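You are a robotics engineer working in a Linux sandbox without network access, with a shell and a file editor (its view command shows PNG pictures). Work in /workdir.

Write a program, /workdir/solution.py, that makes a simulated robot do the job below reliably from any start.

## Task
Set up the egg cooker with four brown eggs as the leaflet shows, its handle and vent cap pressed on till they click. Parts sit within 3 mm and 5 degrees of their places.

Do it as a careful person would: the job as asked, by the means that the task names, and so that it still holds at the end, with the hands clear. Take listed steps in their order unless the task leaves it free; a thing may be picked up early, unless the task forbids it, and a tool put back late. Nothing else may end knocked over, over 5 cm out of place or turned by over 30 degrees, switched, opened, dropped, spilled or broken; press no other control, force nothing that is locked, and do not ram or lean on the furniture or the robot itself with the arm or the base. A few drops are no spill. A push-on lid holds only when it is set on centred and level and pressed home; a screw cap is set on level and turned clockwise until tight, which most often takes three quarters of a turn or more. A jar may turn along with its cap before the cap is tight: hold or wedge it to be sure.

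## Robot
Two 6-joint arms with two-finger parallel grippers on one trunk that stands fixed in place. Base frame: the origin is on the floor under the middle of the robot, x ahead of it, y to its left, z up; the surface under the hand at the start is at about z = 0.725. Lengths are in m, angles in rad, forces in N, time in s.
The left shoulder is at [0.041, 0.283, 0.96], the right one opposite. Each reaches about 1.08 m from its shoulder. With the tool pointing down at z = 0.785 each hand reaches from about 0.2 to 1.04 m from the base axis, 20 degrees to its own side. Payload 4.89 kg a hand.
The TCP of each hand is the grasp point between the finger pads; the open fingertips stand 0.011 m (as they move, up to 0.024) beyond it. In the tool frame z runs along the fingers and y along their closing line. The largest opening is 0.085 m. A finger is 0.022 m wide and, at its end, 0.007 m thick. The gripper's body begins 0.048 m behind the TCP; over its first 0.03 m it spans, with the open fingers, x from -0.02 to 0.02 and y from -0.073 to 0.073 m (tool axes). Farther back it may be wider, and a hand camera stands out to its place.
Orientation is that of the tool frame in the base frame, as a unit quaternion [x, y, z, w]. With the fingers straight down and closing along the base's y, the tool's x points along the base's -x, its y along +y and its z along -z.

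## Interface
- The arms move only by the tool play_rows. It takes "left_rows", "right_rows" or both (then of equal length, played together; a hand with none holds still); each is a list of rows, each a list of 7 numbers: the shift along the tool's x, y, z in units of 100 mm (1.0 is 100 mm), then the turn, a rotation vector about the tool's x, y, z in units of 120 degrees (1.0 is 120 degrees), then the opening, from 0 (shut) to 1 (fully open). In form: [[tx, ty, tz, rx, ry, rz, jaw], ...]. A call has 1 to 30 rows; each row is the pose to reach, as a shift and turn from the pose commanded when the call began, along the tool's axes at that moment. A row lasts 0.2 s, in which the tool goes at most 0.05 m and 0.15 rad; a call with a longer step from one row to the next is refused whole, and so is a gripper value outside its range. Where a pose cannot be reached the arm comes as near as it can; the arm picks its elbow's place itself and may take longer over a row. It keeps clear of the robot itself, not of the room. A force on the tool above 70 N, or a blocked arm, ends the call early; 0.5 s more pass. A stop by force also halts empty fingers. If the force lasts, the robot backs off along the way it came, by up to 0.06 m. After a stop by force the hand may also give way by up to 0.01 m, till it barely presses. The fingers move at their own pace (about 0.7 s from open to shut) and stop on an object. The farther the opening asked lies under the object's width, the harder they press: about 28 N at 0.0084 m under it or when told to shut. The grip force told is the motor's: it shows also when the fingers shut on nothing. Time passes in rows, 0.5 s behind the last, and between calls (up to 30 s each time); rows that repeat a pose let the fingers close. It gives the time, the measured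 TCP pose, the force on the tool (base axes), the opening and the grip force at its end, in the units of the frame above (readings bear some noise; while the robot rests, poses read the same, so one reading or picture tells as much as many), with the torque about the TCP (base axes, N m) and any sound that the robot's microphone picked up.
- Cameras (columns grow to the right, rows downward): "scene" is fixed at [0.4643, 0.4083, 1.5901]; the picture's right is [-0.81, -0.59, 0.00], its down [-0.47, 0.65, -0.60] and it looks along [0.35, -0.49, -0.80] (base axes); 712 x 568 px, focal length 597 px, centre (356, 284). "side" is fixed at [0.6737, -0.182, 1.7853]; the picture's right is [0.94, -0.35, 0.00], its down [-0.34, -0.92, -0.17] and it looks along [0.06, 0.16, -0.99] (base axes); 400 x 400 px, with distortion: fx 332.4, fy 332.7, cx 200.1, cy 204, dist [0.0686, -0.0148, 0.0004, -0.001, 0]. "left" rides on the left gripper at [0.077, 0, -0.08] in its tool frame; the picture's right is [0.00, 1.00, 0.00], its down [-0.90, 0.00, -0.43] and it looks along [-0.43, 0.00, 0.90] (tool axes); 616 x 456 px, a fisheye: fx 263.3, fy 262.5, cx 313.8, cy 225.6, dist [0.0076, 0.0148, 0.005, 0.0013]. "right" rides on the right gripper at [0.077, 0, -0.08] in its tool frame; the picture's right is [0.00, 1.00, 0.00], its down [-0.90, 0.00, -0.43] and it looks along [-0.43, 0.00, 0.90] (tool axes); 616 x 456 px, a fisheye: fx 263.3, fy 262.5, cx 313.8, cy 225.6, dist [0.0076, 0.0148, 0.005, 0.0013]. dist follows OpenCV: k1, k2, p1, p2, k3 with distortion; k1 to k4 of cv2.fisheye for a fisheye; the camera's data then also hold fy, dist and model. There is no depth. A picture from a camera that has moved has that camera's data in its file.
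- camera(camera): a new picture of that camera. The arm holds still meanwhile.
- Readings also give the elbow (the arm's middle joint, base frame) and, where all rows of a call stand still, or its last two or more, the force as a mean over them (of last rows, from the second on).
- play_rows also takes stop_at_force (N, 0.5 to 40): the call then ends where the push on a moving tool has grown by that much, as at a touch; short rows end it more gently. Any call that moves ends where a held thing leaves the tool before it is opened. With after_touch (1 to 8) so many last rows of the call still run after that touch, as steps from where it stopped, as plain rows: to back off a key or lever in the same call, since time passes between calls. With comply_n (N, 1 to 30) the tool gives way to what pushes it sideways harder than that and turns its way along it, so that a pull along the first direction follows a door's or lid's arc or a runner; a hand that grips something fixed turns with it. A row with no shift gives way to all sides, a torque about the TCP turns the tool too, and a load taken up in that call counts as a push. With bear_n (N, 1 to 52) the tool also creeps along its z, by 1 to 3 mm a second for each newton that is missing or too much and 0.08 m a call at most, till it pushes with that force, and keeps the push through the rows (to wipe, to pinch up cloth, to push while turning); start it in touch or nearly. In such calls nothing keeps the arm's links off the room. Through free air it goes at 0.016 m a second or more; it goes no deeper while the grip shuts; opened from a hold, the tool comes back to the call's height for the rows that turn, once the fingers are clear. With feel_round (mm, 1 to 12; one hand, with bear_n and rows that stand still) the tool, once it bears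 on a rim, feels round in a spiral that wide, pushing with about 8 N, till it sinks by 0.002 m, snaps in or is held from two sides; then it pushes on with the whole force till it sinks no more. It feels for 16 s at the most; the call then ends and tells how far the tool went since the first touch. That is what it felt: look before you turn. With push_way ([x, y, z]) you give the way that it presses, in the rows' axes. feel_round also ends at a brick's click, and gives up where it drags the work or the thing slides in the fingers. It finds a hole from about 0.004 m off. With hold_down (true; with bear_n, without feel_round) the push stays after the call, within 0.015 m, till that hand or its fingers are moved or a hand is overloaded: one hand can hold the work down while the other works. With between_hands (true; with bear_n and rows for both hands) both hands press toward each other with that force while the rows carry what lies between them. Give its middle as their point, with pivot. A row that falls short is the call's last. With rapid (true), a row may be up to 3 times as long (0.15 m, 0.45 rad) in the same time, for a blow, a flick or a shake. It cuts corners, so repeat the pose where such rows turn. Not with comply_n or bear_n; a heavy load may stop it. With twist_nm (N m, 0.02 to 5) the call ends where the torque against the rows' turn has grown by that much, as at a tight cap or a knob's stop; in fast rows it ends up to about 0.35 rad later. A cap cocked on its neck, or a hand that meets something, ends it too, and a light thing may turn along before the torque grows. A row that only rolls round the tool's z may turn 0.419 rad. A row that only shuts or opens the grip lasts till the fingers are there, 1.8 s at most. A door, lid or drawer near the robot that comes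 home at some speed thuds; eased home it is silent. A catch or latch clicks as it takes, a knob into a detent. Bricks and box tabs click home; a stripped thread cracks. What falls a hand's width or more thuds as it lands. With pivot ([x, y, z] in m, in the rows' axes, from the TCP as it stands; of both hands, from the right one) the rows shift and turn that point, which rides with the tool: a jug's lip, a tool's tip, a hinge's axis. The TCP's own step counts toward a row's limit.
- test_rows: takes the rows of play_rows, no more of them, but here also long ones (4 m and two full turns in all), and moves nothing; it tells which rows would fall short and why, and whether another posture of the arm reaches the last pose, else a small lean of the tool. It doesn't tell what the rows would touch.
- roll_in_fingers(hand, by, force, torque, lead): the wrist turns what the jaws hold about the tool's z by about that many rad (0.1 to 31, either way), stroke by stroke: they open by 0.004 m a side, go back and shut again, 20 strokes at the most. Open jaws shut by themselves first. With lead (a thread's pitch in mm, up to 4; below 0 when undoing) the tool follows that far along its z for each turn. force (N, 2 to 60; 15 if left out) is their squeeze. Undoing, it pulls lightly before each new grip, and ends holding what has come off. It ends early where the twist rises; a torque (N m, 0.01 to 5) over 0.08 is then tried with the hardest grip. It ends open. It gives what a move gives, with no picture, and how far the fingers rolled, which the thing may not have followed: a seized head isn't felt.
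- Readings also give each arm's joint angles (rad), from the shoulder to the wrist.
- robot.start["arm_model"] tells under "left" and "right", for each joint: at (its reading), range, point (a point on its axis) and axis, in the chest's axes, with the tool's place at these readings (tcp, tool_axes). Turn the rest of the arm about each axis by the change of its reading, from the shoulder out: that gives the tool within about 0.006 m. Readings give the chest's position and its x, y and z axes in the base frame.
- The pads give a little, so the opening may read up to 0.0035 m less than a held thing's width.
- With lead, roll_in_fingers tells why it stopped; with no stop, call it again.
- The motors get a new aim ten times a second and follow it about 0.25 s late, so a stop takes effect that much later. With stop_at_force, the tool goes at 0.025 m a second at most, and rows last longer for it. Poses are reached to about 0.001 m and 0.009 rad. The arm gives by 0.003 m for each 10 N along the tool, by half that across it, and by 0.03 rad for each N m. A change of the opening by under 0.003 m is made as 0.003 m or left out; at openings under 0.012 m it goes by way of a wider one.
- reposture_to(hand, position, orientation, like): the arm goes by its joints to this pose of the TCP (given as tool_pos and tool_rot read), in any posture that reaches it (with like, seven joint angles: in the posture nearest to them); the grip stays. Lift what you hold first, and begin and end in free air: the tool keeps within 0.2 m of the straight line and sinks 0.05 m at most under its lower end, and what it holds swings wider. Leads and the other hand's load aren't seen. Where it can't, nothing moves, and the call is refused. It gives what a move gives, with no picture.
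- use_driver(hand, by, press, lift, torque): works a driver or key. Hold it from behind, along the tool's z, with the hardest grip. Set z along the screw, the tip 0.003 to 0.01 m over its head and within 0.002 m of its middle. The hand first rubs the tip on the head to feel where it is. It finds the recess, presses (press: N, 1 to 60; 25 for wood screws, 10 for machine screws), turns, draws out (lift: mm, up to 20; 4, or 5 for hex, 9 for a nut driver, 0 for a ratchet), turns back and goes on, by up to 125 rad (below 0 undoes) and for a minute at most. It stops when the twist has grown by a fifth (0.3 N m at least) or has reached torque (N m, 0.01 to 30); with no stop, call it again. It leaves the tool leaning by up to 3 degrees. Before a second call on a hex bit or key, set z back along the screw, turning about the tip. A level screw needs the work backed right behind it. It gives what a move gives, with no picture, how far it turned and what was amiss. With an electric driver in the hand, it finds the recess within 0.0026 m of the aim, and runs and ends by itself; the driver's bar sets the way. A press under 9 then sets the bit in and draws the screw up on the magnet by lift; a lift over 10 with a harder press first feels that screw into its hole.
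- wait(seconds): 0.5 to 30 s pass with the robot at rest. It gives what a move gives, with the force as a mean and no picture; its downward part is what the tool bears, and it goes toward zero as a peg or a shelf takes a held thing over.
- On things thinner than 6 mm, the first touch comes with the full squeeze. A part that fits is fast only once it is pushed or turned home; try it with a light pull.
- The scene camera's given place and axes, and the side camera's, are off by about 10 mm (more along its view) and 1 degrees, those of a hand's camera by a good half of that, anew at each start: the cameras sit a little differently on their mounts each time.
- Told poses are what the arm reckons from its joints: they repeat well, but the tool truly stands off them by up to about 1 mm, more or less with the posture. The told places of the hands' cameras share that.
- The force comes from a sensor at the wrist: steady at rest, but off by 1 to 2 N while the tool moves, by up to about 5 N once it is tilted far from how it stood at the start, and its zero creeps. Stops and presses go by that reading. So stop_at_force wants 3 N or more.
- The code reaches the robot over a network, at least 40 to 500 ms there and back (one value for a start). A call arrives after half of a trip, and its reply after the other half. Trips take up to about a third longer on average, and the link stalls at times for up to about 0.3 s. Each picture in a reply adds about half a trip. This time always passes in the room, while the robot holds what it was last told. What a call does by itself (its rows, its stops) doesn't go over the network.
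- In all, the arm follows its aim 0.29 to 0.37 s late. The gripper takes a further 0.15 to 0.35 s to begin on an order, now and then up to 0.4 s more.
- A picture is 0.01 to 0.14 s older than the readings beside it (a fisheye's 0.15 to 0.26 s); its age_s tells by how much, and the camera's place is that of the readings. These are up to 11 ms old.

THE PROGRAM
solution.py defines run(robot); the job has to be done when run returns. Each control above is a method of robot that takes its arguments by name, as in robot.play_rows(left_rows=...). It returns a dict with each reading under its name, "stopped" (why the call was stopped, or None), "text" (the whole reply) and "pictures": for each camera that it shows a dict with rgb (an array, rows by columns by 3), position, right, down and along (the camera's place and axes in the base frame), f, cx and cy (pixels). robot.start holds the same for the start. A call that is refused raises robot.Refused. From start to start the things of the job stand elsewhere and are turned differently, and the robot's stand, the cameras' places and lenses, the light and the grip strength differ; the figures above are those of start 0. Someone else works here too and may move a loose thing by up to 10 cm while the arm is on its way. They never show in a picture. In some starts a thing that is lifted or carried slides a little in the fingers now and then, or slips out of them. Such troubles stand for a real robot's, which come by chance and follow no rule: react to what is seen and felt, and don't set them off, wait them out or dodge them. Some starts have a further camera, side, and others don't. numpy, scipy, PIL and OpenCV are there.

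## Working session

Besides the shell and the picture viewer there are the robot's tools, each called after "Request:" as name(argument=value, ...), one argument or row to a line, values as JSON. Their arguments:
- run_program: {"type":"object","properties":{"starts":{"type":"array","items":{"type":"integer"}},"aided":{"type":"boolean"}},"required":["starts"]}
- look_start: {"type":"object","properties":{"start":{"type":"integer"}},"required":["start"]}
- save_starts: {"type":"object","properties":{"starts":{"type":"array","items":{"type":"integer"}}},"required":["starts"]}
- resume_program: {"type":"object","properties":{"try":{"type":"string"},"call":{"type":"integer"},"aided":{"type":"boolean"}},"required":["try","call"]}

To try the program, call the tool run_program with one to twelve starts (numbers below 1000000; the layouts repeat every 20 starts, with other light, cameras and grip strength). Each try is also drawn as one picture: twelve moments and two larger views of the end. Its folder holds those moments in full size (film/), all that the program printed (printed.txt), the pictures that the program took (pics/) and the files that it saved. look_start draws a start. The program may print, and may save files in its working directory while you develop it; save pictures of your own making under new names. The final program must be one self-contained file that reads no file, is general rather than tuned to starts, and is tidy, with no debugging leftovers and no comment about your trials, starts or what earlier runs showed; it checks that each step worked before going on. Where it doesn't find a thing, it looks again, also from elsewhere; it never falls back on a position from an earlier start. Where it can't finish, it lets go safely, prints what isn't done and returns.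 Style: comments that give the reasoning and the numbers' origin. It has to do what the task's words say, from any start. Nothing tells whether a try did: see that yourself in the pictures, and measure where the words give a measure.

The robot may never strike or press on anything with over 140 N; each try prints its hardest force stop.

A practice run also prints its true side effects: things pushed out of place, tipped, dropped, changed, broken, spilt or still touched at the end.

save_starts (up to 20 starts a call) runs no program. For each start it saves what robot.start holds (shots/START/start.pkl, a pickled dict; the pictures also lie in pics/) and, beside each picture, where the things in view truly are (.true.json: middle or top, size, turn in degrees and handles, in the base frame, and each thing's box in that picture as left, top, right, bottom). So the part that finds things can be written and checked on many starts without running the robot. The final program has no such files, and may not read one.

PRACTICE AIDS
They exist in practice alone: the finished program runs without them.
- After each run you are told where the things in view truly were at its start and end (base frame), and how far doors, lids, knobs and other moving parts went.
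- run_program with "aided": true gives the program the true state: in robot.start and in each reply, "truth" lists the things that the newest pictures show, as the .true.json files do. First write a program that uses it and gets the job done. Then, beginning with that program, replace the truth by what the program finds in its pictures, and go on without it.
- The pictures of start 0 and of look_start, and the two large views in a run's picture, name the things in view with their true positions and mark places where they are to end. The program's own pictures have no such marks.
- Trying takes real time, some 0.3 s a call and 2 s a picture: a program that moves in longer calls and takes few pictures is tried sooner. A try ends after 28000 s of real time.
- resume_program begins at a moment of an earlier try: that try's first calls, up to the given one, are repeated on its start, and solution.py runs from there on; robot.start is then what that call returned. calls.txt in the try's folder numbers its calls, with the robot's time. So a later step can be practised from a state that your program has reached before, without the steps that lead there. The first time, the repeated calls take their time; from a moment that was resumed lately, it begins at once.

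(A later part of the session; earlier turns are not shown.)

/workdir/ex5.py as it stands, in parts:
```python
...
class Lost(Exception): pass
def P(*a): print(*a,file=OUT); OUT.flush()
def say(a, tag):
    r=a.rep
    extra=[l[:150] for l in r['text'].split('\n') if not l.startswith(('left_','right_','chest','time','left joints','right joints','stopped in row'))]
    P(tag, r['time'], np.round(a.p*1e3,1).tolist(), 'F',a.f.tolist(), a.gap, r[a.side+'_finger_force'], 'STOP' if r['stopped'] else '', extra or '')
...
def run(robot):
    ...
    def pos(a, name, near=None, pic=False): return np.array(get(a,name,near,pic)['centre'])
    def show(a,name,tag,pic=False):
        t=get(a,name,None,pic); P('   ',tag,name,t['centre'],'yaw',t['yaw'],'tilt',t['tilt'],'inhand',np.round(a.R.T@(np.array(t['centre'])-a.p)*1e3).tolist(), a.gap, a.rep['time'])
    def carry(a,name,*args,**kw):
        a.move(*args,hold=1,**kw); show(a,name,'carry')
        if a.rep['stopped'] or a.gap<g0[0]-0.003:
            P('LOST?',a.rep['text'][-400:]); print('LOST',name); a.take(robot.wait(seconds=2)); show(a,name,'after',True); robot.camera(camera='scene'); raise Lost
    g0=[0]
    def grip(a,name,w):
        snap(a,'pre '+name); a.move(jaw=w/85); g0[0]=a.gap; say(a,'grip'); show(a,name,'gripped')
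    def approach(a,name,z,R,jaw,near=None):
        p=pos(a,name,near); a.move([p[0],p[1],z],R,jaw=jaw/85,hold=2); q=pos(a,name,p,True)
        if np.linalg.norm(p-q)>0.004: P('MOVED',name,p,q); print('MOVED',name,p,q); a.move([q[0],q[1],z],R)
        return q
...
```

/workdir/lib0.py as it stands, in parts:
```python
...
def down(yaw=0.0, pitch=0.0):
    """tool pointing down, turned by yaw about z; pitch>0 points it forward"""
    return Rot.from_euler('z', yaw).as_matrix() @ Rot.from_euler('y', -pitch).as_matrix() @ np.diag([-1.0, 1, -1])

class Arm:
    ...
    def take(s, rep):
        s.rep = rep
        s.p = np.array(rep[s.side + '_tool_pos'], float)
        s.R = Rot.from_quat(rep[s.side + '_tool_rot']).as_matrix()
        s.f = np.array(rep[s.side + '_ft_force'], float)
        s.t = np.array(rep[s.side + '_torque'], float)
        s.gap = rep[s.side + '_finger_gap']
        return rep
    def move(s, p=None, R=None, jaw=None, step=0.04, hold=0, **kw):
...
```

Request:
run_program(
  starts=[3,4,5,6,7,10,11,13,17,18],
  aided=true,
)

```text
start 3: the program ran to its end; ended at 210 s after 152 calls; force stops 0; side effects: none; picture: runs/008_start3/film.png
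truly, at the start (base frame, m): egg cooker base middle [0.821, -0.061, 0.757], turned -79.0 degrees; egg rack middle [0.893, 0.183, 0.745], turned -91.0 degrees; brown egg middle [0.702, 0.235, 0.767], turned -91.0 degrees; brown egg middle [0.777, 0.233, 0.767], turned -91.0 degrees; brown egg middle [0.7, 0.16, 0.767], turned -91.0 degrees; brown egg middle [0.775, 0.158, 0.767], turned -91.0 degrees; dome lid middle [0.889, -0.308, 0.786], turned -89.0 degrees; rack handle middle [0.734, -0.25, 0.769], turned -89.0 degrees; steam vent cap middle [0.735, -0.36, 0.745], turned -89.0 degrees; grey prep board middle [0.829, -0.309, 0.735], turned -89.0 degrees; white prep board middle [0.818, 0.195, 0.741], turned -91.0 degrees
truly, at the end (base frame, m): egg cooker base middle [0.772, -0.062, 0.757], turned -81.0 degrees; egg rack middle [0.773, -0.063, 0.787], turned -81.0 degrees; brown egg middle [0.747, -0.099, 0.809], turned -38.0 degrees; brown egg middle [0.809, -0.089, 0.809], turned -127.0 degrees; brown egg middle [0.737, -0.037, 0.809], turned -128.0 degrees; brown egg middle [0.799, -0.027, 0.809], turned -38.0 degrees; dome lid middle [0.773, -0.062, 0.834], turned -89.0 degrees; rack handle middle [0.773, -0.063, 0.823], turned -89.0 degrees; steam vent cap middle [0.773, -0.062, 0.891], turned -89.0 degrees; white prep board middle [0.818, 0.194, 0.741], turned -91.0 degrees; grey prep board middle [0.829, -0.309, 0.735], turned -89.0 degrees; yellow beaker middle [0.885, -0.55, 0.769], turned -90.0 degrees

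start 4: the program ran to its end; ended at 118 s after 83 calls; force stops 0; side effects: cooker egg3 is still touched; picture: runs/008_start4/film.png
truly, at the start (base frame, m): egg cooker base middle [0.808, -0.084, 0.757], turned -98.0 degrees; egg rack middle [0.876, 0.2, 0.745], turned -99.0 degrees; brown egg middle [0.693, 0.277, 0.767], turned -99.0 degrees; brown egg middle [0.767, 0.265, 0.767], turned -99.0 degrees; brown egg middle [0.681, 0.203, 0.767], turned -99.0 degrees; brown egg middle [0.756, 0.191, 0.767], turned -99.0 degrees; dome lid middle [0.808, -0.36, 0.786], turned -96.0 degrees; rack handle middle [0.66, -0.284, 0.769], turned -96.0 degrees; steam vent cap middle [0.649, -0.394, 0.745], turned -96.0 degrees; grey prep board middle [0.749, -0.354, 0.735], turned -96.0 degrees; white prep board middle [0.803, 0.222, 0.741], turned -99.0 degrees; yellow beaker middle [0.885, -0.55, 0.769], turned -90.0 degrees
truly, at the end (base frame, m): egg cooker base middle [0.756, -0.085, 0.757], turned -99.0 degrees; egg rack middle [0.757, -0.084, 0.787], turned -96.0 degrees; brown egg middle [0.693, 0.277, 0.767], turned -99.0 degrees; brown egg middle [0.785, -0.118, 0.809], turned -149.0 degrees; brown egg middle [0.682, 0.203, 0.767], turned -99.0 degrees; brown egg middle [0.755, 0.191, 0.767], turned -100.0 degrees; dome lid middle [0.808, -0.36, 0.786], turned -96.0 degrees; rack handle middle [0.757, -0.084, 0.823], turned -96.0 degrees; steam vent cap middle [0.649, -0.394, 0.745], turned -96.0 degrees; white prep board middle [0.803, 0.222, 0.741], turned -99.0 degrees; grey prep board middle [0.749, -0.354, 0.735], turned -96.0 degrees; yellow beaker middle [0.885, -0.55, 0.769], turned -90.0 degrees; green beaker middle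 [0.98, -0.505, 0.769], turned -90.0 degrees; egg cooker leaflet middle [1.046, -0.161, 0.858], turned -94.0 degrees
LOST brown egg

start 5: the program ran to its end; ended at 241 s after 152 calls; force stops 0; side effects: none; picture: runs/008_start5/film.png
truly, at the start (base frame, m): egg cooker base middle [0.841, -0.039, 0.757], turned -79.0 degrees; egg rack middle [0.875, 0.198, 0.745], turned -95.0 degrees; brown egg middle [0.688, 0.263, 0.767], turned -95.0 degrees; brown egg middle [0.763, 0.256, 0.767], turned -95.0 degrees; brown egg middle [0.681, 0.189, 0.767], turned -95.0 degrees; brown egg middle [0.756, 0.182, 0.767], turned -95.0 degrees; dome lid middle [0.811, -0.303, 0.786], turned -94.0 degrees; rack handle middle [0.66, -0.232, 0.769], turned -94.0 degrees; steam vent cap middle [0.653, -0.341, 0.745], turned -94.0 degrees; grey prep board middle [0.751, -0.298, 0.735], turned -94.0 degrees; white prep board middle [0.802, 0.215, 0.741], turned -95.0 degrees
truly, at the end (base frame, m): egg cooker base middle [0.786, -0.04, 0.757], turned -81.0 degrees; egg rack middle [0.788, -0.039, 0.787], turned -82.0 degrees; brown egg middle [0.761, -0.075, 0.809], turned -41.0 degrees; brown egg middle [0.824, -0.066, 0.809], turned -131.0 degrees; brown egg middle [0.752, -0.013, 0.809], turned -132.0 degrees; brown egg middle [0.814, -0.004, 0.809], turned -41.0 degrees; dome lid middle [0.786, -0.041, 0.834], turned -94.0 degrees; rack handle middle [0.788, -0.039, 0.823], turned -95.0 degrees; steam vent cap middle [0.786, -0.041, 0.891], turned -95.0 degrees; grey prep board middle [0.751, -0.298, 0.735], turned -94.0 degrees; white prep board middle [0.802, 0.215, 0.741], turned -95.0 degrees; yellow beaker middle [0.885, -0.55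, 0.769], turned -90.0 degrees

start 6: the program ran to its end; ended at 187 s after 129 calls; force stops 0; side effects: none; picture: runs/008_start6/film.png
truly, at the start (base frame, m): egg cooker base middle [0.784, -0.067, 0.757], turned -84.0 degrees; egg rack middle [0.874, 0.178, 0.745], turned -104.0 degrees; brown egg middle [0.699, 0.272, 0.767], turned -104.0 degrees; brown egg middle [0.772, 0.253, 0.767], turned -104.0 degrees; brown egg middle [0.68, 0.2, 0.767], turned -104.0 degrees; brown egg middle [0.753, 0.181, 0.767], turned -104.0 degrees; dome lid middle [0.82, -0.33, 0.786], turned -75.0 degrees; rack handle middle [0.655, -0.311, 0.769], turned -75.0 degrees; steam vent cap middle [0.683, -0.418, 0.745], turned -75.0 degrees; grey prep board middle [0.762, -0.345, 0.735], turned -75.0 degrees; white prep board middle [0.803, 0.207, 0.741], turned -104.0 degrees; yellow beaker middle [0.885, -0.55, 0.769], turned -90.0 degrees
truly, at the end (base frame, m): egg cooker base middle [0.767, -0.066, 0.757], turned -84.0 degrees; egg rack middle [0.768, -0.066, 0.787], turned -89.0 degrees; brown egg middle [0.737, -0.098, 0.809], turned -58.0 degrees; brown egg middle [0.8, -0.097, 0.809], turned -149.0 degrees; brown egg middle [0.736, -0.035, 0.809], turned -148.0 degrees; brown egg middle [0.799, -0.034, 0.809], turned -58.0 degrees; dome lid middle [0.818, -0.339, 0.786], turned -69.0 degrees; rack handle middle [0.768, -0.066, 0.823], turned -76.0 degrees; steam vent cap middle [0.683, -0.418, 0.745], turned -75.0 degrees; grey prep board middle [0.762, -0.345, 0.735], turned -75.0 degrees; white prep board middle [0.803, 0.206, 0.741], turned -104.0 degrees; yellow beaker middle [0.885, -0.55, 0.769], turned -90.0 degrees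; green beaker middle [0.98, -0.505, 0.769], turned -90.0 degrees; purple beaker middle [1.075, -0.55, 0.769], turned -90.0 degrees; yellow beaker lid middle [0.875, -0.655, 0.735], turned -90.0 degrees
LOST dome lid

start 7: the program ran to its end; ended at 268 s after 151 calls; force stops 0; side effects: none; picture: runs/008_start7/film.png
truly, at the start (base frame, m): egg cooker base middle [0.827, -0.039, 0.757], turned -92.0 degrees; egg rack middle [0.88, 0.176, 0.745], turned -96.0 degrees; brown egg middle [0.694, 0.245, 0.767], turned -96.0 degrees; brown egg middle [0.768, 0.237, 0.767], turned -96.0 degrees; brown egg middle [0.685, 0.171, 0.767], turned -96.0 degrees; brown egg middle [0.76, 0.162, 0.767], turned -96.0 degrees; dome lid middle [0.868, -0.313, 0.786], turned -107.0 degrees; rack handle middle [0.737, -0.211, 0.769], turned -107.0 degrees; steam vent cap middle [0.705, -0.316, 0.745], turned -107.0 degrees; grey prep board middle [0.81, -0.296, 0.735], turned -107.0 degrees; white prep board middle [0.806, 0.195, 0.741], turned -96.0 degrees; yellow beaker middle [0.885, -0.55, 0.769], turned -90.0 degrees; green beaker middle [0.98, -0.505, 0.769], turned -90.0 degrees
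truly, at the end (base frame, m): egg cooker base middle [0.767, -0.03, 0.757], turned -89.0 degrees; egg rack middle [0.769, -0.03, 0.787], turned -89.0 degrees; brown egg middle [0.738, -0.062, 0.809], turned -52.0 degrees; brown egg middle [0.801, -0.061, 0.809], turned -140.0 degrees; brown egg middle [0.737, 0.001, 0.809], turned -140.0 degrees; brown egg middle [0.8, 0.002, 0.809], turned -50.0 degrees; dome lid middle [0.767, -0.03, 0.834], turned -107.0 degrees; rack handle middle [0.769, -0.03, 0.823], turned -107.0 degrees; steam vent cap middle [0.767, -0.03, 0.891], turned -106.0 degrees; white prep board middle [0.806, 0.195, 0.741], turned -96.0 degrees; grey prep board middle [0.81, -0.296, 0.735], turned -107.0 degrees; yellow beaker middle [0.885, -0.55, 0.769], turned -90.0 degrees

start 10: the program ran to its end; ended at 261 s after 148 calls; force stops 0; side effects: none; picture: runs/008_start10/film.png
truly, at the start (base frame, m): egg cooker base middle [0.776, -0.037, 0.757], turned -68.0 degrees; egg rack middle [0.876, 0.234, 0.745], turned -83.0 degrees; brown egg middle [0.679, 0.256, 0.767], turned -83.0 degrees; brown egg middle [0.754, 0.266, 0.767], turned -83.0 degrees; brown egg middle [0.689, 0.182, 0.767], turned -83.0 degrees; brown egg middle [0.763, 0.191, 0.767], turned -83.0 degrees; dome lid middle [0.829, -0.281, 0.786], turned -85.0 degrees; rack handle middle [0.67, -0.235, 0.769], turned -85.0 degrees; steam vent cap middle [0.68, -0.345, 0.745], turned -85.0 degrees; white prep board middle [0.801, 0.234, 0.741], turned -83.0 degrees; grey prep board middle [0.77, -0.286, 0.735], turned -85.0 degrees; yellow beaker middle [0.885, -0.55, 0.769], turned -90.0 degrees
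truly, at the end (base frame, m): egg cooker base middle [0.776, -0.037, 0.757], turned -68.0 degrees; egg rack middle [0.778, -0.037, 0.787], turned -68.0 degrees; brown egg middle [0.737, -0.019, 0.809], turned -106.0 degrees; brown egg middle [0.796, 0.004, 0.809], turned -15.0 degrees; brown egg middle [0.76, -0.078, 0.809], turned -15.0 degrees; brown egg middle [0.819, -0.054, 0.809], turned -106.0 degrees; dome lid middle [0.774, -0.272, 0.786], turned -86.0 degrees; rack handle middle [0.778, -0.037, 0.823], turned -85.0 degrees; steam vent cap middle [0.774, -0.272, 0.843], turned -85.0 degrees; grey prep board middle [0.77, -0.286, 0.735], turned -85.0 degrees; white prep board middle [0.801, 0.234, 0.741], turned -83.0 degrees; yellow beaker middle [0.885, -0.55, 0.769], turned -90.0 degrees

start 11: the program ran to its end; ended at 288 s after 152 calls; force stops 0; side effects: none; picture: runs/008_start11/film.png
truly, at the start (base frame, m): egg cooker base middle [0.788, -0.055, 0.757], turned -99.0 degrees; egg rack middle [0.884, 0.181, 0.745], turned -87.0 degrees; brown egg middle [0.689, 0.217, 0.767], turned -87.0 degrees; brown egg middle [0.763, 0.221, 0.767], turned -87.0 degrees; brown egg middle [0.693, 0.142, 0.767], turned -87.0 degrees; brown egg middle [0.768, 0.146, 0.767], turned -87.0 degrees; dome lid middle [0.836, -0.323, 0.786], turned -102.0 degrees; rack handle middle [0.696, -0.232, 0.769], turned -102.0 degrees; steam vent cap middle [0.674, -0.34, 0.745], turned -102.0 degrees; grey prep board middle [0.777, -0.311, 0.735], turned -102.0 degrees; yellow beaker middle [0.885, -0.55, 0.769], turned -90.0 degrees; white prep board middle [0.808, 0.186, 0.741], turned -87.0 degrees; green beaker middle [0.98, -0.505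, 0.769], turned -90.0 degrees
truly, at the end (base frame, m): egg cooker base middle [0.776, -0.055, 0.757], turned -99.0 degrees; egg rack middle [0.778, -0.056, 0.787], turned -98.0 degrees; brown egg middle [0.751, -0.02, 0.809], turned -140.0 degrees; brown egg middle [0.814, -0.029, 0.809], turned -49.0 degrees; brown egg middle [0.742, -0.083, 0.809], turned -50.0 degrees; brown egg middle [0.805, -0.092, 0.809], turned -139.0 degrees; dome lid middle [0.775, -0.055, 0.834], turned -102.0 degrees; rack handle middle [0.778, -0.056, 0.823], turned -102.0 degrees; steam vent cap middle [0.775, -0.055, 0.891], turned -101.0 degrees; grey prep board middle [0.777, -0.311, 0.735], turned -102.0 degrees; white prep board middle [0.808, 0.187, 0.741], turned -87.0 degrees; yellow beaker middle [0.885, -0.55, 0.769], turned -90.0 degrees

start 13: the program ran to its end; ended at 224 s after 147 calls; force stops 0; side effects: none; picture: runs/008_start13/film.png
truly, at the start (base frame, m): egg cooker base middle [0.759, -0.054, 0.757], turned -63.0 degrees; egg rack middle [0.845, 0.184, 0.745], turned -95.0 degrees; brown egg middle [0.657, 0.247, 0.767], turned -95.0 degrees; brown egg middle [0.732, 0.241, 0.767], turned -95.0 degrees; brown egg middle [0.651, 0.172, 0.767], turned -95.0 degrees; brown egg middle [0.726, 0.166, 0.767], turned -95.0 degrees; dome lid middle [0.88, -0.321, 0.786], turned -90.0 degrees; rack handle middle [0.725, -0.261, 0.769], turned -90.0 degrees; steam vent cap middle [0.725, -0.371, 0.745], turned -90.0 degrees; grey prep board middle [0.82, -0.321, 0.735], turned -90.0 degrees; white prep board middle [0.771, 0.2, 0.741], turned -95.0 degrees; yellow beaker middle [0.885, -0.55, 0.769], turned -90.0 degrees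; green beaker middle [0.98, -0.505, 0.769], turned -90.0 degrees
truly, at the end (base frame, m): egg cooker base middle [0.759, -0.054, 0.757], turned -63.0 degrees; egg rack middle [0.761, -0.054, 0.787], turned -64.0 degrees; brown egg middle [0.747, -0.096, 0.809], turned -24.0 degrees; brown egg middle [0.803, -0.068, 0.809], turned -113.0 degrees; brown egg middle [0.719, -0.039, 0.809], turned -114.0 degrees; brown egg middle [0.775, -0.012, 0.809], turned -22.0 degrees; dome lid middle [0.758, -0.054, 0.834], turned -90.0 degrees; rack handle middle [0.761, -0.054, 0.823], turned -90.0 degrees; steam vent cap middle [0.758, -0.054, 0.891], turned -90.0 degrees; white prep board middle [0.771, 0.2, 0.741], turned -95.0 degrees; grey prep board middle [0.82, -0.321, 0.735], turned -90.0 degrees; yellow beaker middle [0.885, -0.55, 0.769], turned -90.0 degrees

start 17: the program ran to its end; ended at 211 s after 152 calls; force stops 0; side effects: none; picture: runs/008_start17/film.png
truly, at the start (base frame, m): egg cooker base middle [0.864, -0.014, 0.757], turned -80.0 degrees; egg rack middle [0.895, 0.237, 0.745], turned -91.0 degrees; brown egg middle [0.703, 0.287, 0.767], turned -91.0 degrees; brown egg middle [0.778, 0.286, 0.767], turned -91.0 degrees; brown egg middle [0.702, 0.212, 0.767], turned -91.0 degrees; brown egg middle [0.777, 0.211, 0.767], turned -91.0 degrees; dome lid middle [0.811, -0.304, 0.786], turned -89.0 degrees; rack handle middle [0.656, -0.246, 0.769], turned -89.0 degrees; steam vent cap middle [0.657, -0.356, 0.745], turned -89.0 degrees; white prep board middle [0.82, 0.248, 0.741], turned -91.0 degrees; grey prep board middle [0.751, -0.304, 0.735], turned -89.0 degrees; yellow beaker middle [0.885, -0.55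, 0.769], turned -90.0 degrees
truly, at the end (base frame, m): egg cooker base middle [0.802, -0.016, 0.757], turned -81.0 degrees; egg rack middle [0.803, -0.016, 0.787], turned -81.0 degrees; brown egg middle [0.777, -0.051, 0.809], turned -37.0 degrees; brown egg middle [0.839, -0.042, 0.809], turned -127.0 degrees; brown egg middle [0.767, 0.011, 0.809], turned -127.0 degrees; brown egg middle [0.83, 0.02, 0.809], turned -37.0 degrees; dome lid middle [0.802, -0.016, 0.834], turned -89.0 degrees; rack handle middle [0.803, -0.016, 0.823], turned -89.0 degrees; steam vent cap middle [0.802, -0.016, 0.891], turned -89.0 degrees; grey prep board middle [0.751, -0.304, 0.735], turned -89.0 degrees; white prep board middle [0.82, 0.248, 0.741], turned -91.0 degrees; yellow beaker middle [0.885, -0.55, 0.769], turned -90.0 degrees

start 18: the program ran to its end; ended at 220 s after 151 calls; force stops 0; side effects: none; picture: runs/008_start18/film.png
truly, at the start (base frame, m): egg cooker base middle [0.839, -0.091, 0.757], turned -82.0 degrees; egg rack middle [0.854, 0.205, 0.745], turned -80.0 degrees; brown egg middle [0.656, 0.22, 0.767], turned -80.0 degrees; brown egg middle [0.73, 0.233, 0.767], turned -80.0 degrees; brown egg middle [0.669, 0.146, 0.767], turned -80.0 degrees; brown egg middle [0.743, 0.159, 0.767], turned -80.0 degrees; dome lid middle [0.826, -0.35, 0.786], turned -82.0 degrees; rack handle middle [0.664, -0.312, 0.769], turned -82.0 degrees; steam vent cap middle [0.679, -0.421, 0.745], turned -82.0 degrees; grey prep board middle [0.766, -0.358, 0.735], turned -82.0 degrees; white prep board middle [0.778, 0.203, 0.741], turned -80.0 degrees; yellow beaker middle [0.885, -0.55, 0.769], turned -90.0 degrees; green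 beaker middle [0.98, -0.505, 0.769], turned -90.0 degrees
truly, at the end (base frame, m): egg cooker base middle [0.749, -0.09, 0.757], turned -82.0 degrees; egg rack middle [0.749, -0.09, 0.787], turned -82.0 degrees; brown egg middle [0.713, -0.063, 0.809], turned -117.0 degrees; brown egg middle [0.776, -0.054, 0.809], turned -27.0 degrees; brown egg middle [0.722, -0.125, 0.809], turned -26.0 degrees; brown egg middle [0.784, -0.117, 0.809], turned -118.0 degrees; dome lid middle [0.749, -0.091, 0.834], turned -82.0 degrees; rack handle middle [0.749, -0.09, 0.823], turned -82.0 degrees; steam vent cap middle [0.749, -0.091, 0.891], turned -82.0 degrees; white prep board middle [0.778, 0.203, 0.741], turned -80.0 degrees; grey prep board middle [0.766, -0.358, 0.735], turned -82.0 degrees; yellow beaker middle [0.885, -0.55, 0.769], turned -90.0 degrees
```

```bash
cd /workdir; grep -H -A2 -B3 "LOST\|MOVED" runs/008*/trace.txt | cut -c6-260; df -h . | tail -1
```

```text
008_start4/trace.txt-grip 113.3 [755.4, 191.1, 782.5] F [-4.3, -0.5, 2.6] 0.0413 14.6  
008_start4/trace.txt-    gripped brown egg [0.756, 0.191, 0.767] yaw -99.0 tilt 0 inhand [-1.0, -0.0, 15.0] 0.0413 113.3
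008_start4/trace.txt-    carry brown egg [0.755, 0.191, 0.767] yaw -100.0 tilt 6 inhand [1.0, 1.0, 37.0] 0.0368 115.3
008_start4/trace.txt:LOST? ight_finger_force: 0.1
008_start4/trace.txt-right_joint angles: [-0.023, 0.325, 0.0, 1.695, 2.018, 1.571, -0.024]
008_start4/trace.txt-right_elbow: [0.1961, -0.4159, 1.363]

008_start6/trace.txt-    gripped dome lid [0.821, -0.33, 0.786] yaw -75.0 tilt 0 inhand [-1.0, 0.0, 64.0] 0.024 181.5
008_start6/trace.txt-    carry dome lid [0.82, -0.329, 0.806] yaw -75.0 tilt 0 inhand [-0.0, 1.0, 63.0] 0.024 182.8
008_start6/trace.txt-    carry dome lid [0.818, -0.339, 0.786] yaw -69.0 tilt 0 inhand [2.0, -8.0, 196.0] 0.0 184.4
008_start6/trace.txt:LOST? t_finger_force: 36.8
008_start6/trace.txt-right_joint angles: [-0.058, 0.681, 0.0, 1.061, 1.744, 1.573, -0.059]
008_start6/trace.txt-right_elbow: [0.3272, -0.4279, 1.2899]
/dev/vda        252G  2.3G   79G   3% /
```

```bash
cd /workdir; cat > slides.py <<'E'
import re,glob,sys,ast,numpy as np
for f in sorted(glob.glob(sys.argv[1]+'/trace.txt')):
    prev=None
    for l in open(f):
        m=re.match(r'\s+(gripped|carry|touch|pressed|placed)(?: \[[^]]*\])? (\D+) (\[.*?\]) yaw (\S+) tilt (\S+) inhand (\[.*?\]) (\S+) (\S+)',l)
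        if not m: continue
        cur=(m[1],m[2],np.array(ast.literal_eval(m[6])),int(m[5]),l.strip())
        if m[1]=='placed':
            if cur[3]>1: print(f[5:16],'TILT',l.strip())
            continue
        if m[1]!='gripped' and prev and (np.abs(cur[2]-prev[2]).max()>1.5 or abs(cur[3]-prev[3])>1): print(f[5:16],prev[4],'\n    ->',cur[4])
        prev=cur
E
python3 slides.py 'runs/00[78]*'; grep -n "lid" runs/008_start10/trace.txt | head -12; grep -h "heard" runs/008*/trace.txt | awk '{print $1,$2,$NF, $(NF-1)}' | sort | uniq -c; grep -h "^grip" runs/008*/trace.txt | awk '{print $(NF-1),$NF}' | tr '\n' ';'
```

```text
007_start2/ carry rack handle [0.669, -0.245, 0.849] yaw -91.0 tilt 2 inhand [0.0, 0.0, 40.0] 0.0189 46.4 
    -> carry rack handle [0.768, -0.069, 0.85] yaw -91.0 tilt 2 inhand [0.0, 2.0, 40.0] 0.0189 48.7
008_start10 gripped dome lid [0.774, -0.272, 0.786] yaw -86.0 tilt 0 inhand [55.0, 9.0, 64.0] 0.0 209.6 
    -> carry dome lid [0.774, -0.272, 0.786] yaw -86.0 tilt 0 inhand [55.0, 9.0, 84.0] 0.0 211.2
008_start10 carry dome lid [0.774, -0.272, 0.786] yaw -86.0 tilt 0 inhand [55.0, 9.0, 84.0] 0.0 211.2 
    -> carry dome lid [0.774, -0.272, 0.786] yaw -86.0 tilt 0 inhand [56.0, 9.0, 195.0] 0.0 213.3
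008_start10 carry dome lid [0.774, -0.272, 0.786] yaw -86.0 tilt 0 inhand [56.0, 9.0, 195.0] 0.0 213.3 
    -> carry dome lid [0.774, -0.272, 0.786] yaw -86.0 tilt 0 inhand [1.0, -235.0, 195.0] 0.0 216.3
008_start10 carry dome lid [0.774, -0.272, 0.786] yaw -86.0 tilt 0 inhand [1.0, -235.0, 195.0] 0.0 216.3 
    -> carry dome lid [0.774, -0.272, 0.786] yaw -86.0 tilt 0 inhand [2.0, -355.0, 224.0] 0.0 219.3
008_start10 carry dome lid [0.774, -0.272, 0.786] yaw -86.0 tilt 0 inhand [2.0, -355.0, 224.0] 0.0 219.3 
    -> touch dome lid [0.774, -0.272, 0.786] yaw -86.0 tilt 0 inhand [2.0, -355.0, 203.0] 0.0 223.3
008_start13 carry rack handle [0.725, -0.261, 0.849] yaw -90.0 tilt 1 inhand [-1.0, -1.0, 40.0] 0.0188 60.7 
    -> carry rack handle [0.758, -0.054, 0.849] yaw -90.0 tilt 1 inhand [1.0, -0.0, 40.0] 0.0188 63.1
008_start13 TILT placed [ 0.7465 -0.0961] brown egg [0.747, -0.096, 0.809] yaw -24.0 tilt 2 inhand [-1.0, -1.0, 100.0] 0.0508 147.9
008_start13 TILT placed [ 0.7189 -0.0395] brown egg [0.719, -0.039, 0.809] yaw -114.0 tilt 5 inhand [1.0, 0.0, 101.0] 0.0499 171.3
008_start17 TILT placed [0.767  0.0102] brown egg [0.767, 0.011, 0.809] yaw -127.0 tilt 2 inhand [1.0, -1.0, 100.0] 0.05 163.1
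008_start18 carry brown egg [0.669, 0.146, 0.786] yaw -80.0 tilt 0 inhand [-0.0, -0.0, 16.0] 0.0406 135.0 
    -> carry brown egg [0.668, 0.146, 0.897] yaw -79.0 tilt 0 inhand [0.0, -0.0, 10.0] 0.0406 136.7
008_start18 carry brown egg [0.668, 0.146, 0.897] yaw -79.0 tilt 0 inhand [0.0, -0.0, 10.0] 0.0406 136.7 
    -> carry brown egg [0.721, -0.125, 0.902] yaw -26.0 tilt 0 inhand [-0.0, 0.0, 5.0] 0.0403 139.7
008_start18 TILT placed [ 0.7222 -0.1255] brown egg [0.722, -0.125, 0.809] yaw -26.0 tilt 2 inhand [-0.0, 1.0, 98.0] 0.0499 146.4
008_start3/ TILT placed [ 0.81   -0.0892] brown egg [0.81, -0.089, 0.809] yaw -127.0 tilt 2 inhand [0.0, -0.0, 102.0] 0.0499 98.2
008_start4/ gripped brown egg [0.756, 0.191, 0.767] yaw -99.0 tilt 0 inhand [-1.0, -0.0, 15.0] 0.0413 113.3 
    -> carry brown egg [0.755, 0.191, 0.767] yaw -100.0 tilt 6 inhand [1.0, 1.0, 37.0] 0.0368 115.3
008_start6/ carry egg rack [0.767, -0.066, 0.804] yaw -84.0 tilt 1 inhand [1.0, -0.0, 19.0] 0.018 37.2 
    -> touch egg rack [0.768, -0.066, 0.787] yaw -89.0 tilt 0 inhand [-0.0, -0.0, 21.0] 0.018 40.2
008_start6/ carry dome lid [0.82, -0.329, 0.806] yaw -75.0 tilt 0 inhand [-0.0, 1.0, 63.0] 0.024 182.8 
    -> carry dome lid [0.818, -0.339, 0.786] yaw -69.0 tilt 0 inhand [2.0, -8.0, 196.0] 0.0 184.4
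008_start7/ TILT placed [ 0.7381 -0.062 ] brown egg [0.738, -0.063, 0.809] yaw -52.0 tilt 2 inhand [1.0, 1.0, 101.0] 0.0504 179.1
63:    gripped dome lid [0.774, -0.272, 0.786] yaw -86.0 tilt 0 inhand [55.0, 9.0, 64.0] 0.0 209.6
64:    carry dome lid [0.774, -0.272, 0.786] yaw -86.0 tilt 0 inhand [55.0, 9.0, 84.0] 0.0 211.2
65:    carry dome lid [0.774, -0.272, 0.786] yaw -86.0 tilt 0 inhand [56.0, 9.0, 195.0] 0.0 213.3
66:    carry dome lid [0.774, -0.272, 0.786] yaw -86.0 tilt 0 inhand [1.0, -235.0, 195.0] 0.0 216.3
67:    carry dome lid [0.774, -0.272, 0.786] yaw -86.0 tilt 0 inhand [2.0, -355.0, 224.0] 0.0 219.3
69:    touch dome lid [0.774, -0.272, 0.786] yaw -86.0 tilt 0 inhand [2.0, -355.0, 203.0] 0.0 223.3
70:    placed dome lid [0.774, -0.272, 0.786] yaw -86.0 tilt 0 inhand [2.0, -355.0, 232.0] 0.05 226.6
      9 press 14 snap'] ['heard:
      9 press 22 snap'] ['heard:
0.0178 36.7;0.0189 36.6;0.0413 16.7;0.0413 17.0;0.0413 17.0;0.0413 16.5;0.0 29.5;0.0318 36.9;0.018 25.0;0.0184 24.6;0.0417 13.9;0.0417 13.9;0.0417 13.6;0.0417 12.4;0.0245 24.7;0.0316 25.0;0.018 27.7;0.0188 27.9;0.0415 12.7;0.0415 11.9;0.0415 13.5;0.0415 11.4;0.0249 27.3;0.0319 28.0;0.018 24.7;0.0187 24.5;0.0418 15.4;0.0418 14.2;0.0418 14.1;0.0418 14.0;0.0248 24.3;0.032 24.5;0.0179 44.2;0.0189 43.3;0.0406 22.5;0.0406 20.2;0.0406 21.3;0.0406 20.7;0.025 43.5;0.0317 44.3;0.0179 20.9;0.0189 21.0;0.0416 11.4;0.0416 12.0;0.0419 11.0;0.0416 11.3;0.025 20.8;0.032 20.1;0.0179 40.2;0.0189 39.4;0.0413 15.2;0.0413 14.6;0.0181 21.9;0.0188 21.6;0.0416 10.3;0.0416 10.1;0.0416 10.5;0.0416 10.9;0.0248 22.1;0.0321 22.0;0.018 44.9;0.0188 44.9;0.0412 16.9;0.0412 16.5;0.0412 16.6;0.0412 16.8;0.024 45.1;0.018 42.9;0.0188 42.7;0.0412 23.6;0.0412 23.2;0.0412 19.9;0.0412 22.0;0.024 42.3;0.032 43.6;
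```

```bash
cd /workdir; python3 - <<'E'
s=open('ex5.py').read()
import re
# one steady lift per pick
s=re.sub(r"carry\(a,('[a-z ]+'),a.p\+\[0,0,0.02\],step=0.02\); carry\(a,'[a-z ]+',a.p\+\[0,0,([0-9.]+)\],step=0.0\d\)",lambda m:f"carry(a,{m[1]},a.p+[0,0,{float(m[2])+0.02:.3f}],step=0.008)",s)
s=s.replace("P('LOST?',a.rep['text'][-400:]); print('LOST',name); a.take(robot.wait(seconds=2)); show(a,name,'after',True); robot.camera(camera='scene'); raise Lost",
"""P('LOST?',name,a.rep['stopped'],'from',g0[1],'at',a.p,a.rep['time']-g0[2],[l for l in a.rep['text'].split('\\n') if 'heard' in l]); a.take(robot.wait(seconds=2)); show(a,name,'after',True)
            a.move([a.p[0],a.p[1],max(a.p[2],0.9)],jaw=1,hold=2); q=pos(a,name,None,True)
            if q[2]>0.7:
                for dy,z in ((0,0.1),(0.9,0.08),(-0.9,0.08)): a.move([q[0],q[1],max(0.87,q[2]+z)],down(dy),hold=2); show(a,name,'lies',True)
            raise Lost""")
s=s.replace("g0=[0]","g0=[0,0,0]").replace("g0[0]=a.gap;","g0[:]=a.gap,a.p,a.rep['time'];")
s=s.replace("say(a,'grip'); show(a,name,'gripped')","say(a,'grip'); show(a,name,'gripped')\n        if a.gap<0.01 or (name=='brown egg' and a.gap<0.039): P('MISSED',name); raise Lost")
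s=s.replace("; print('MOVED',name,p,q)","")
open('ex5.py','w').write(s)
E
cat lib0.py ex5.py > solution.py
```

```text
(no output)
```

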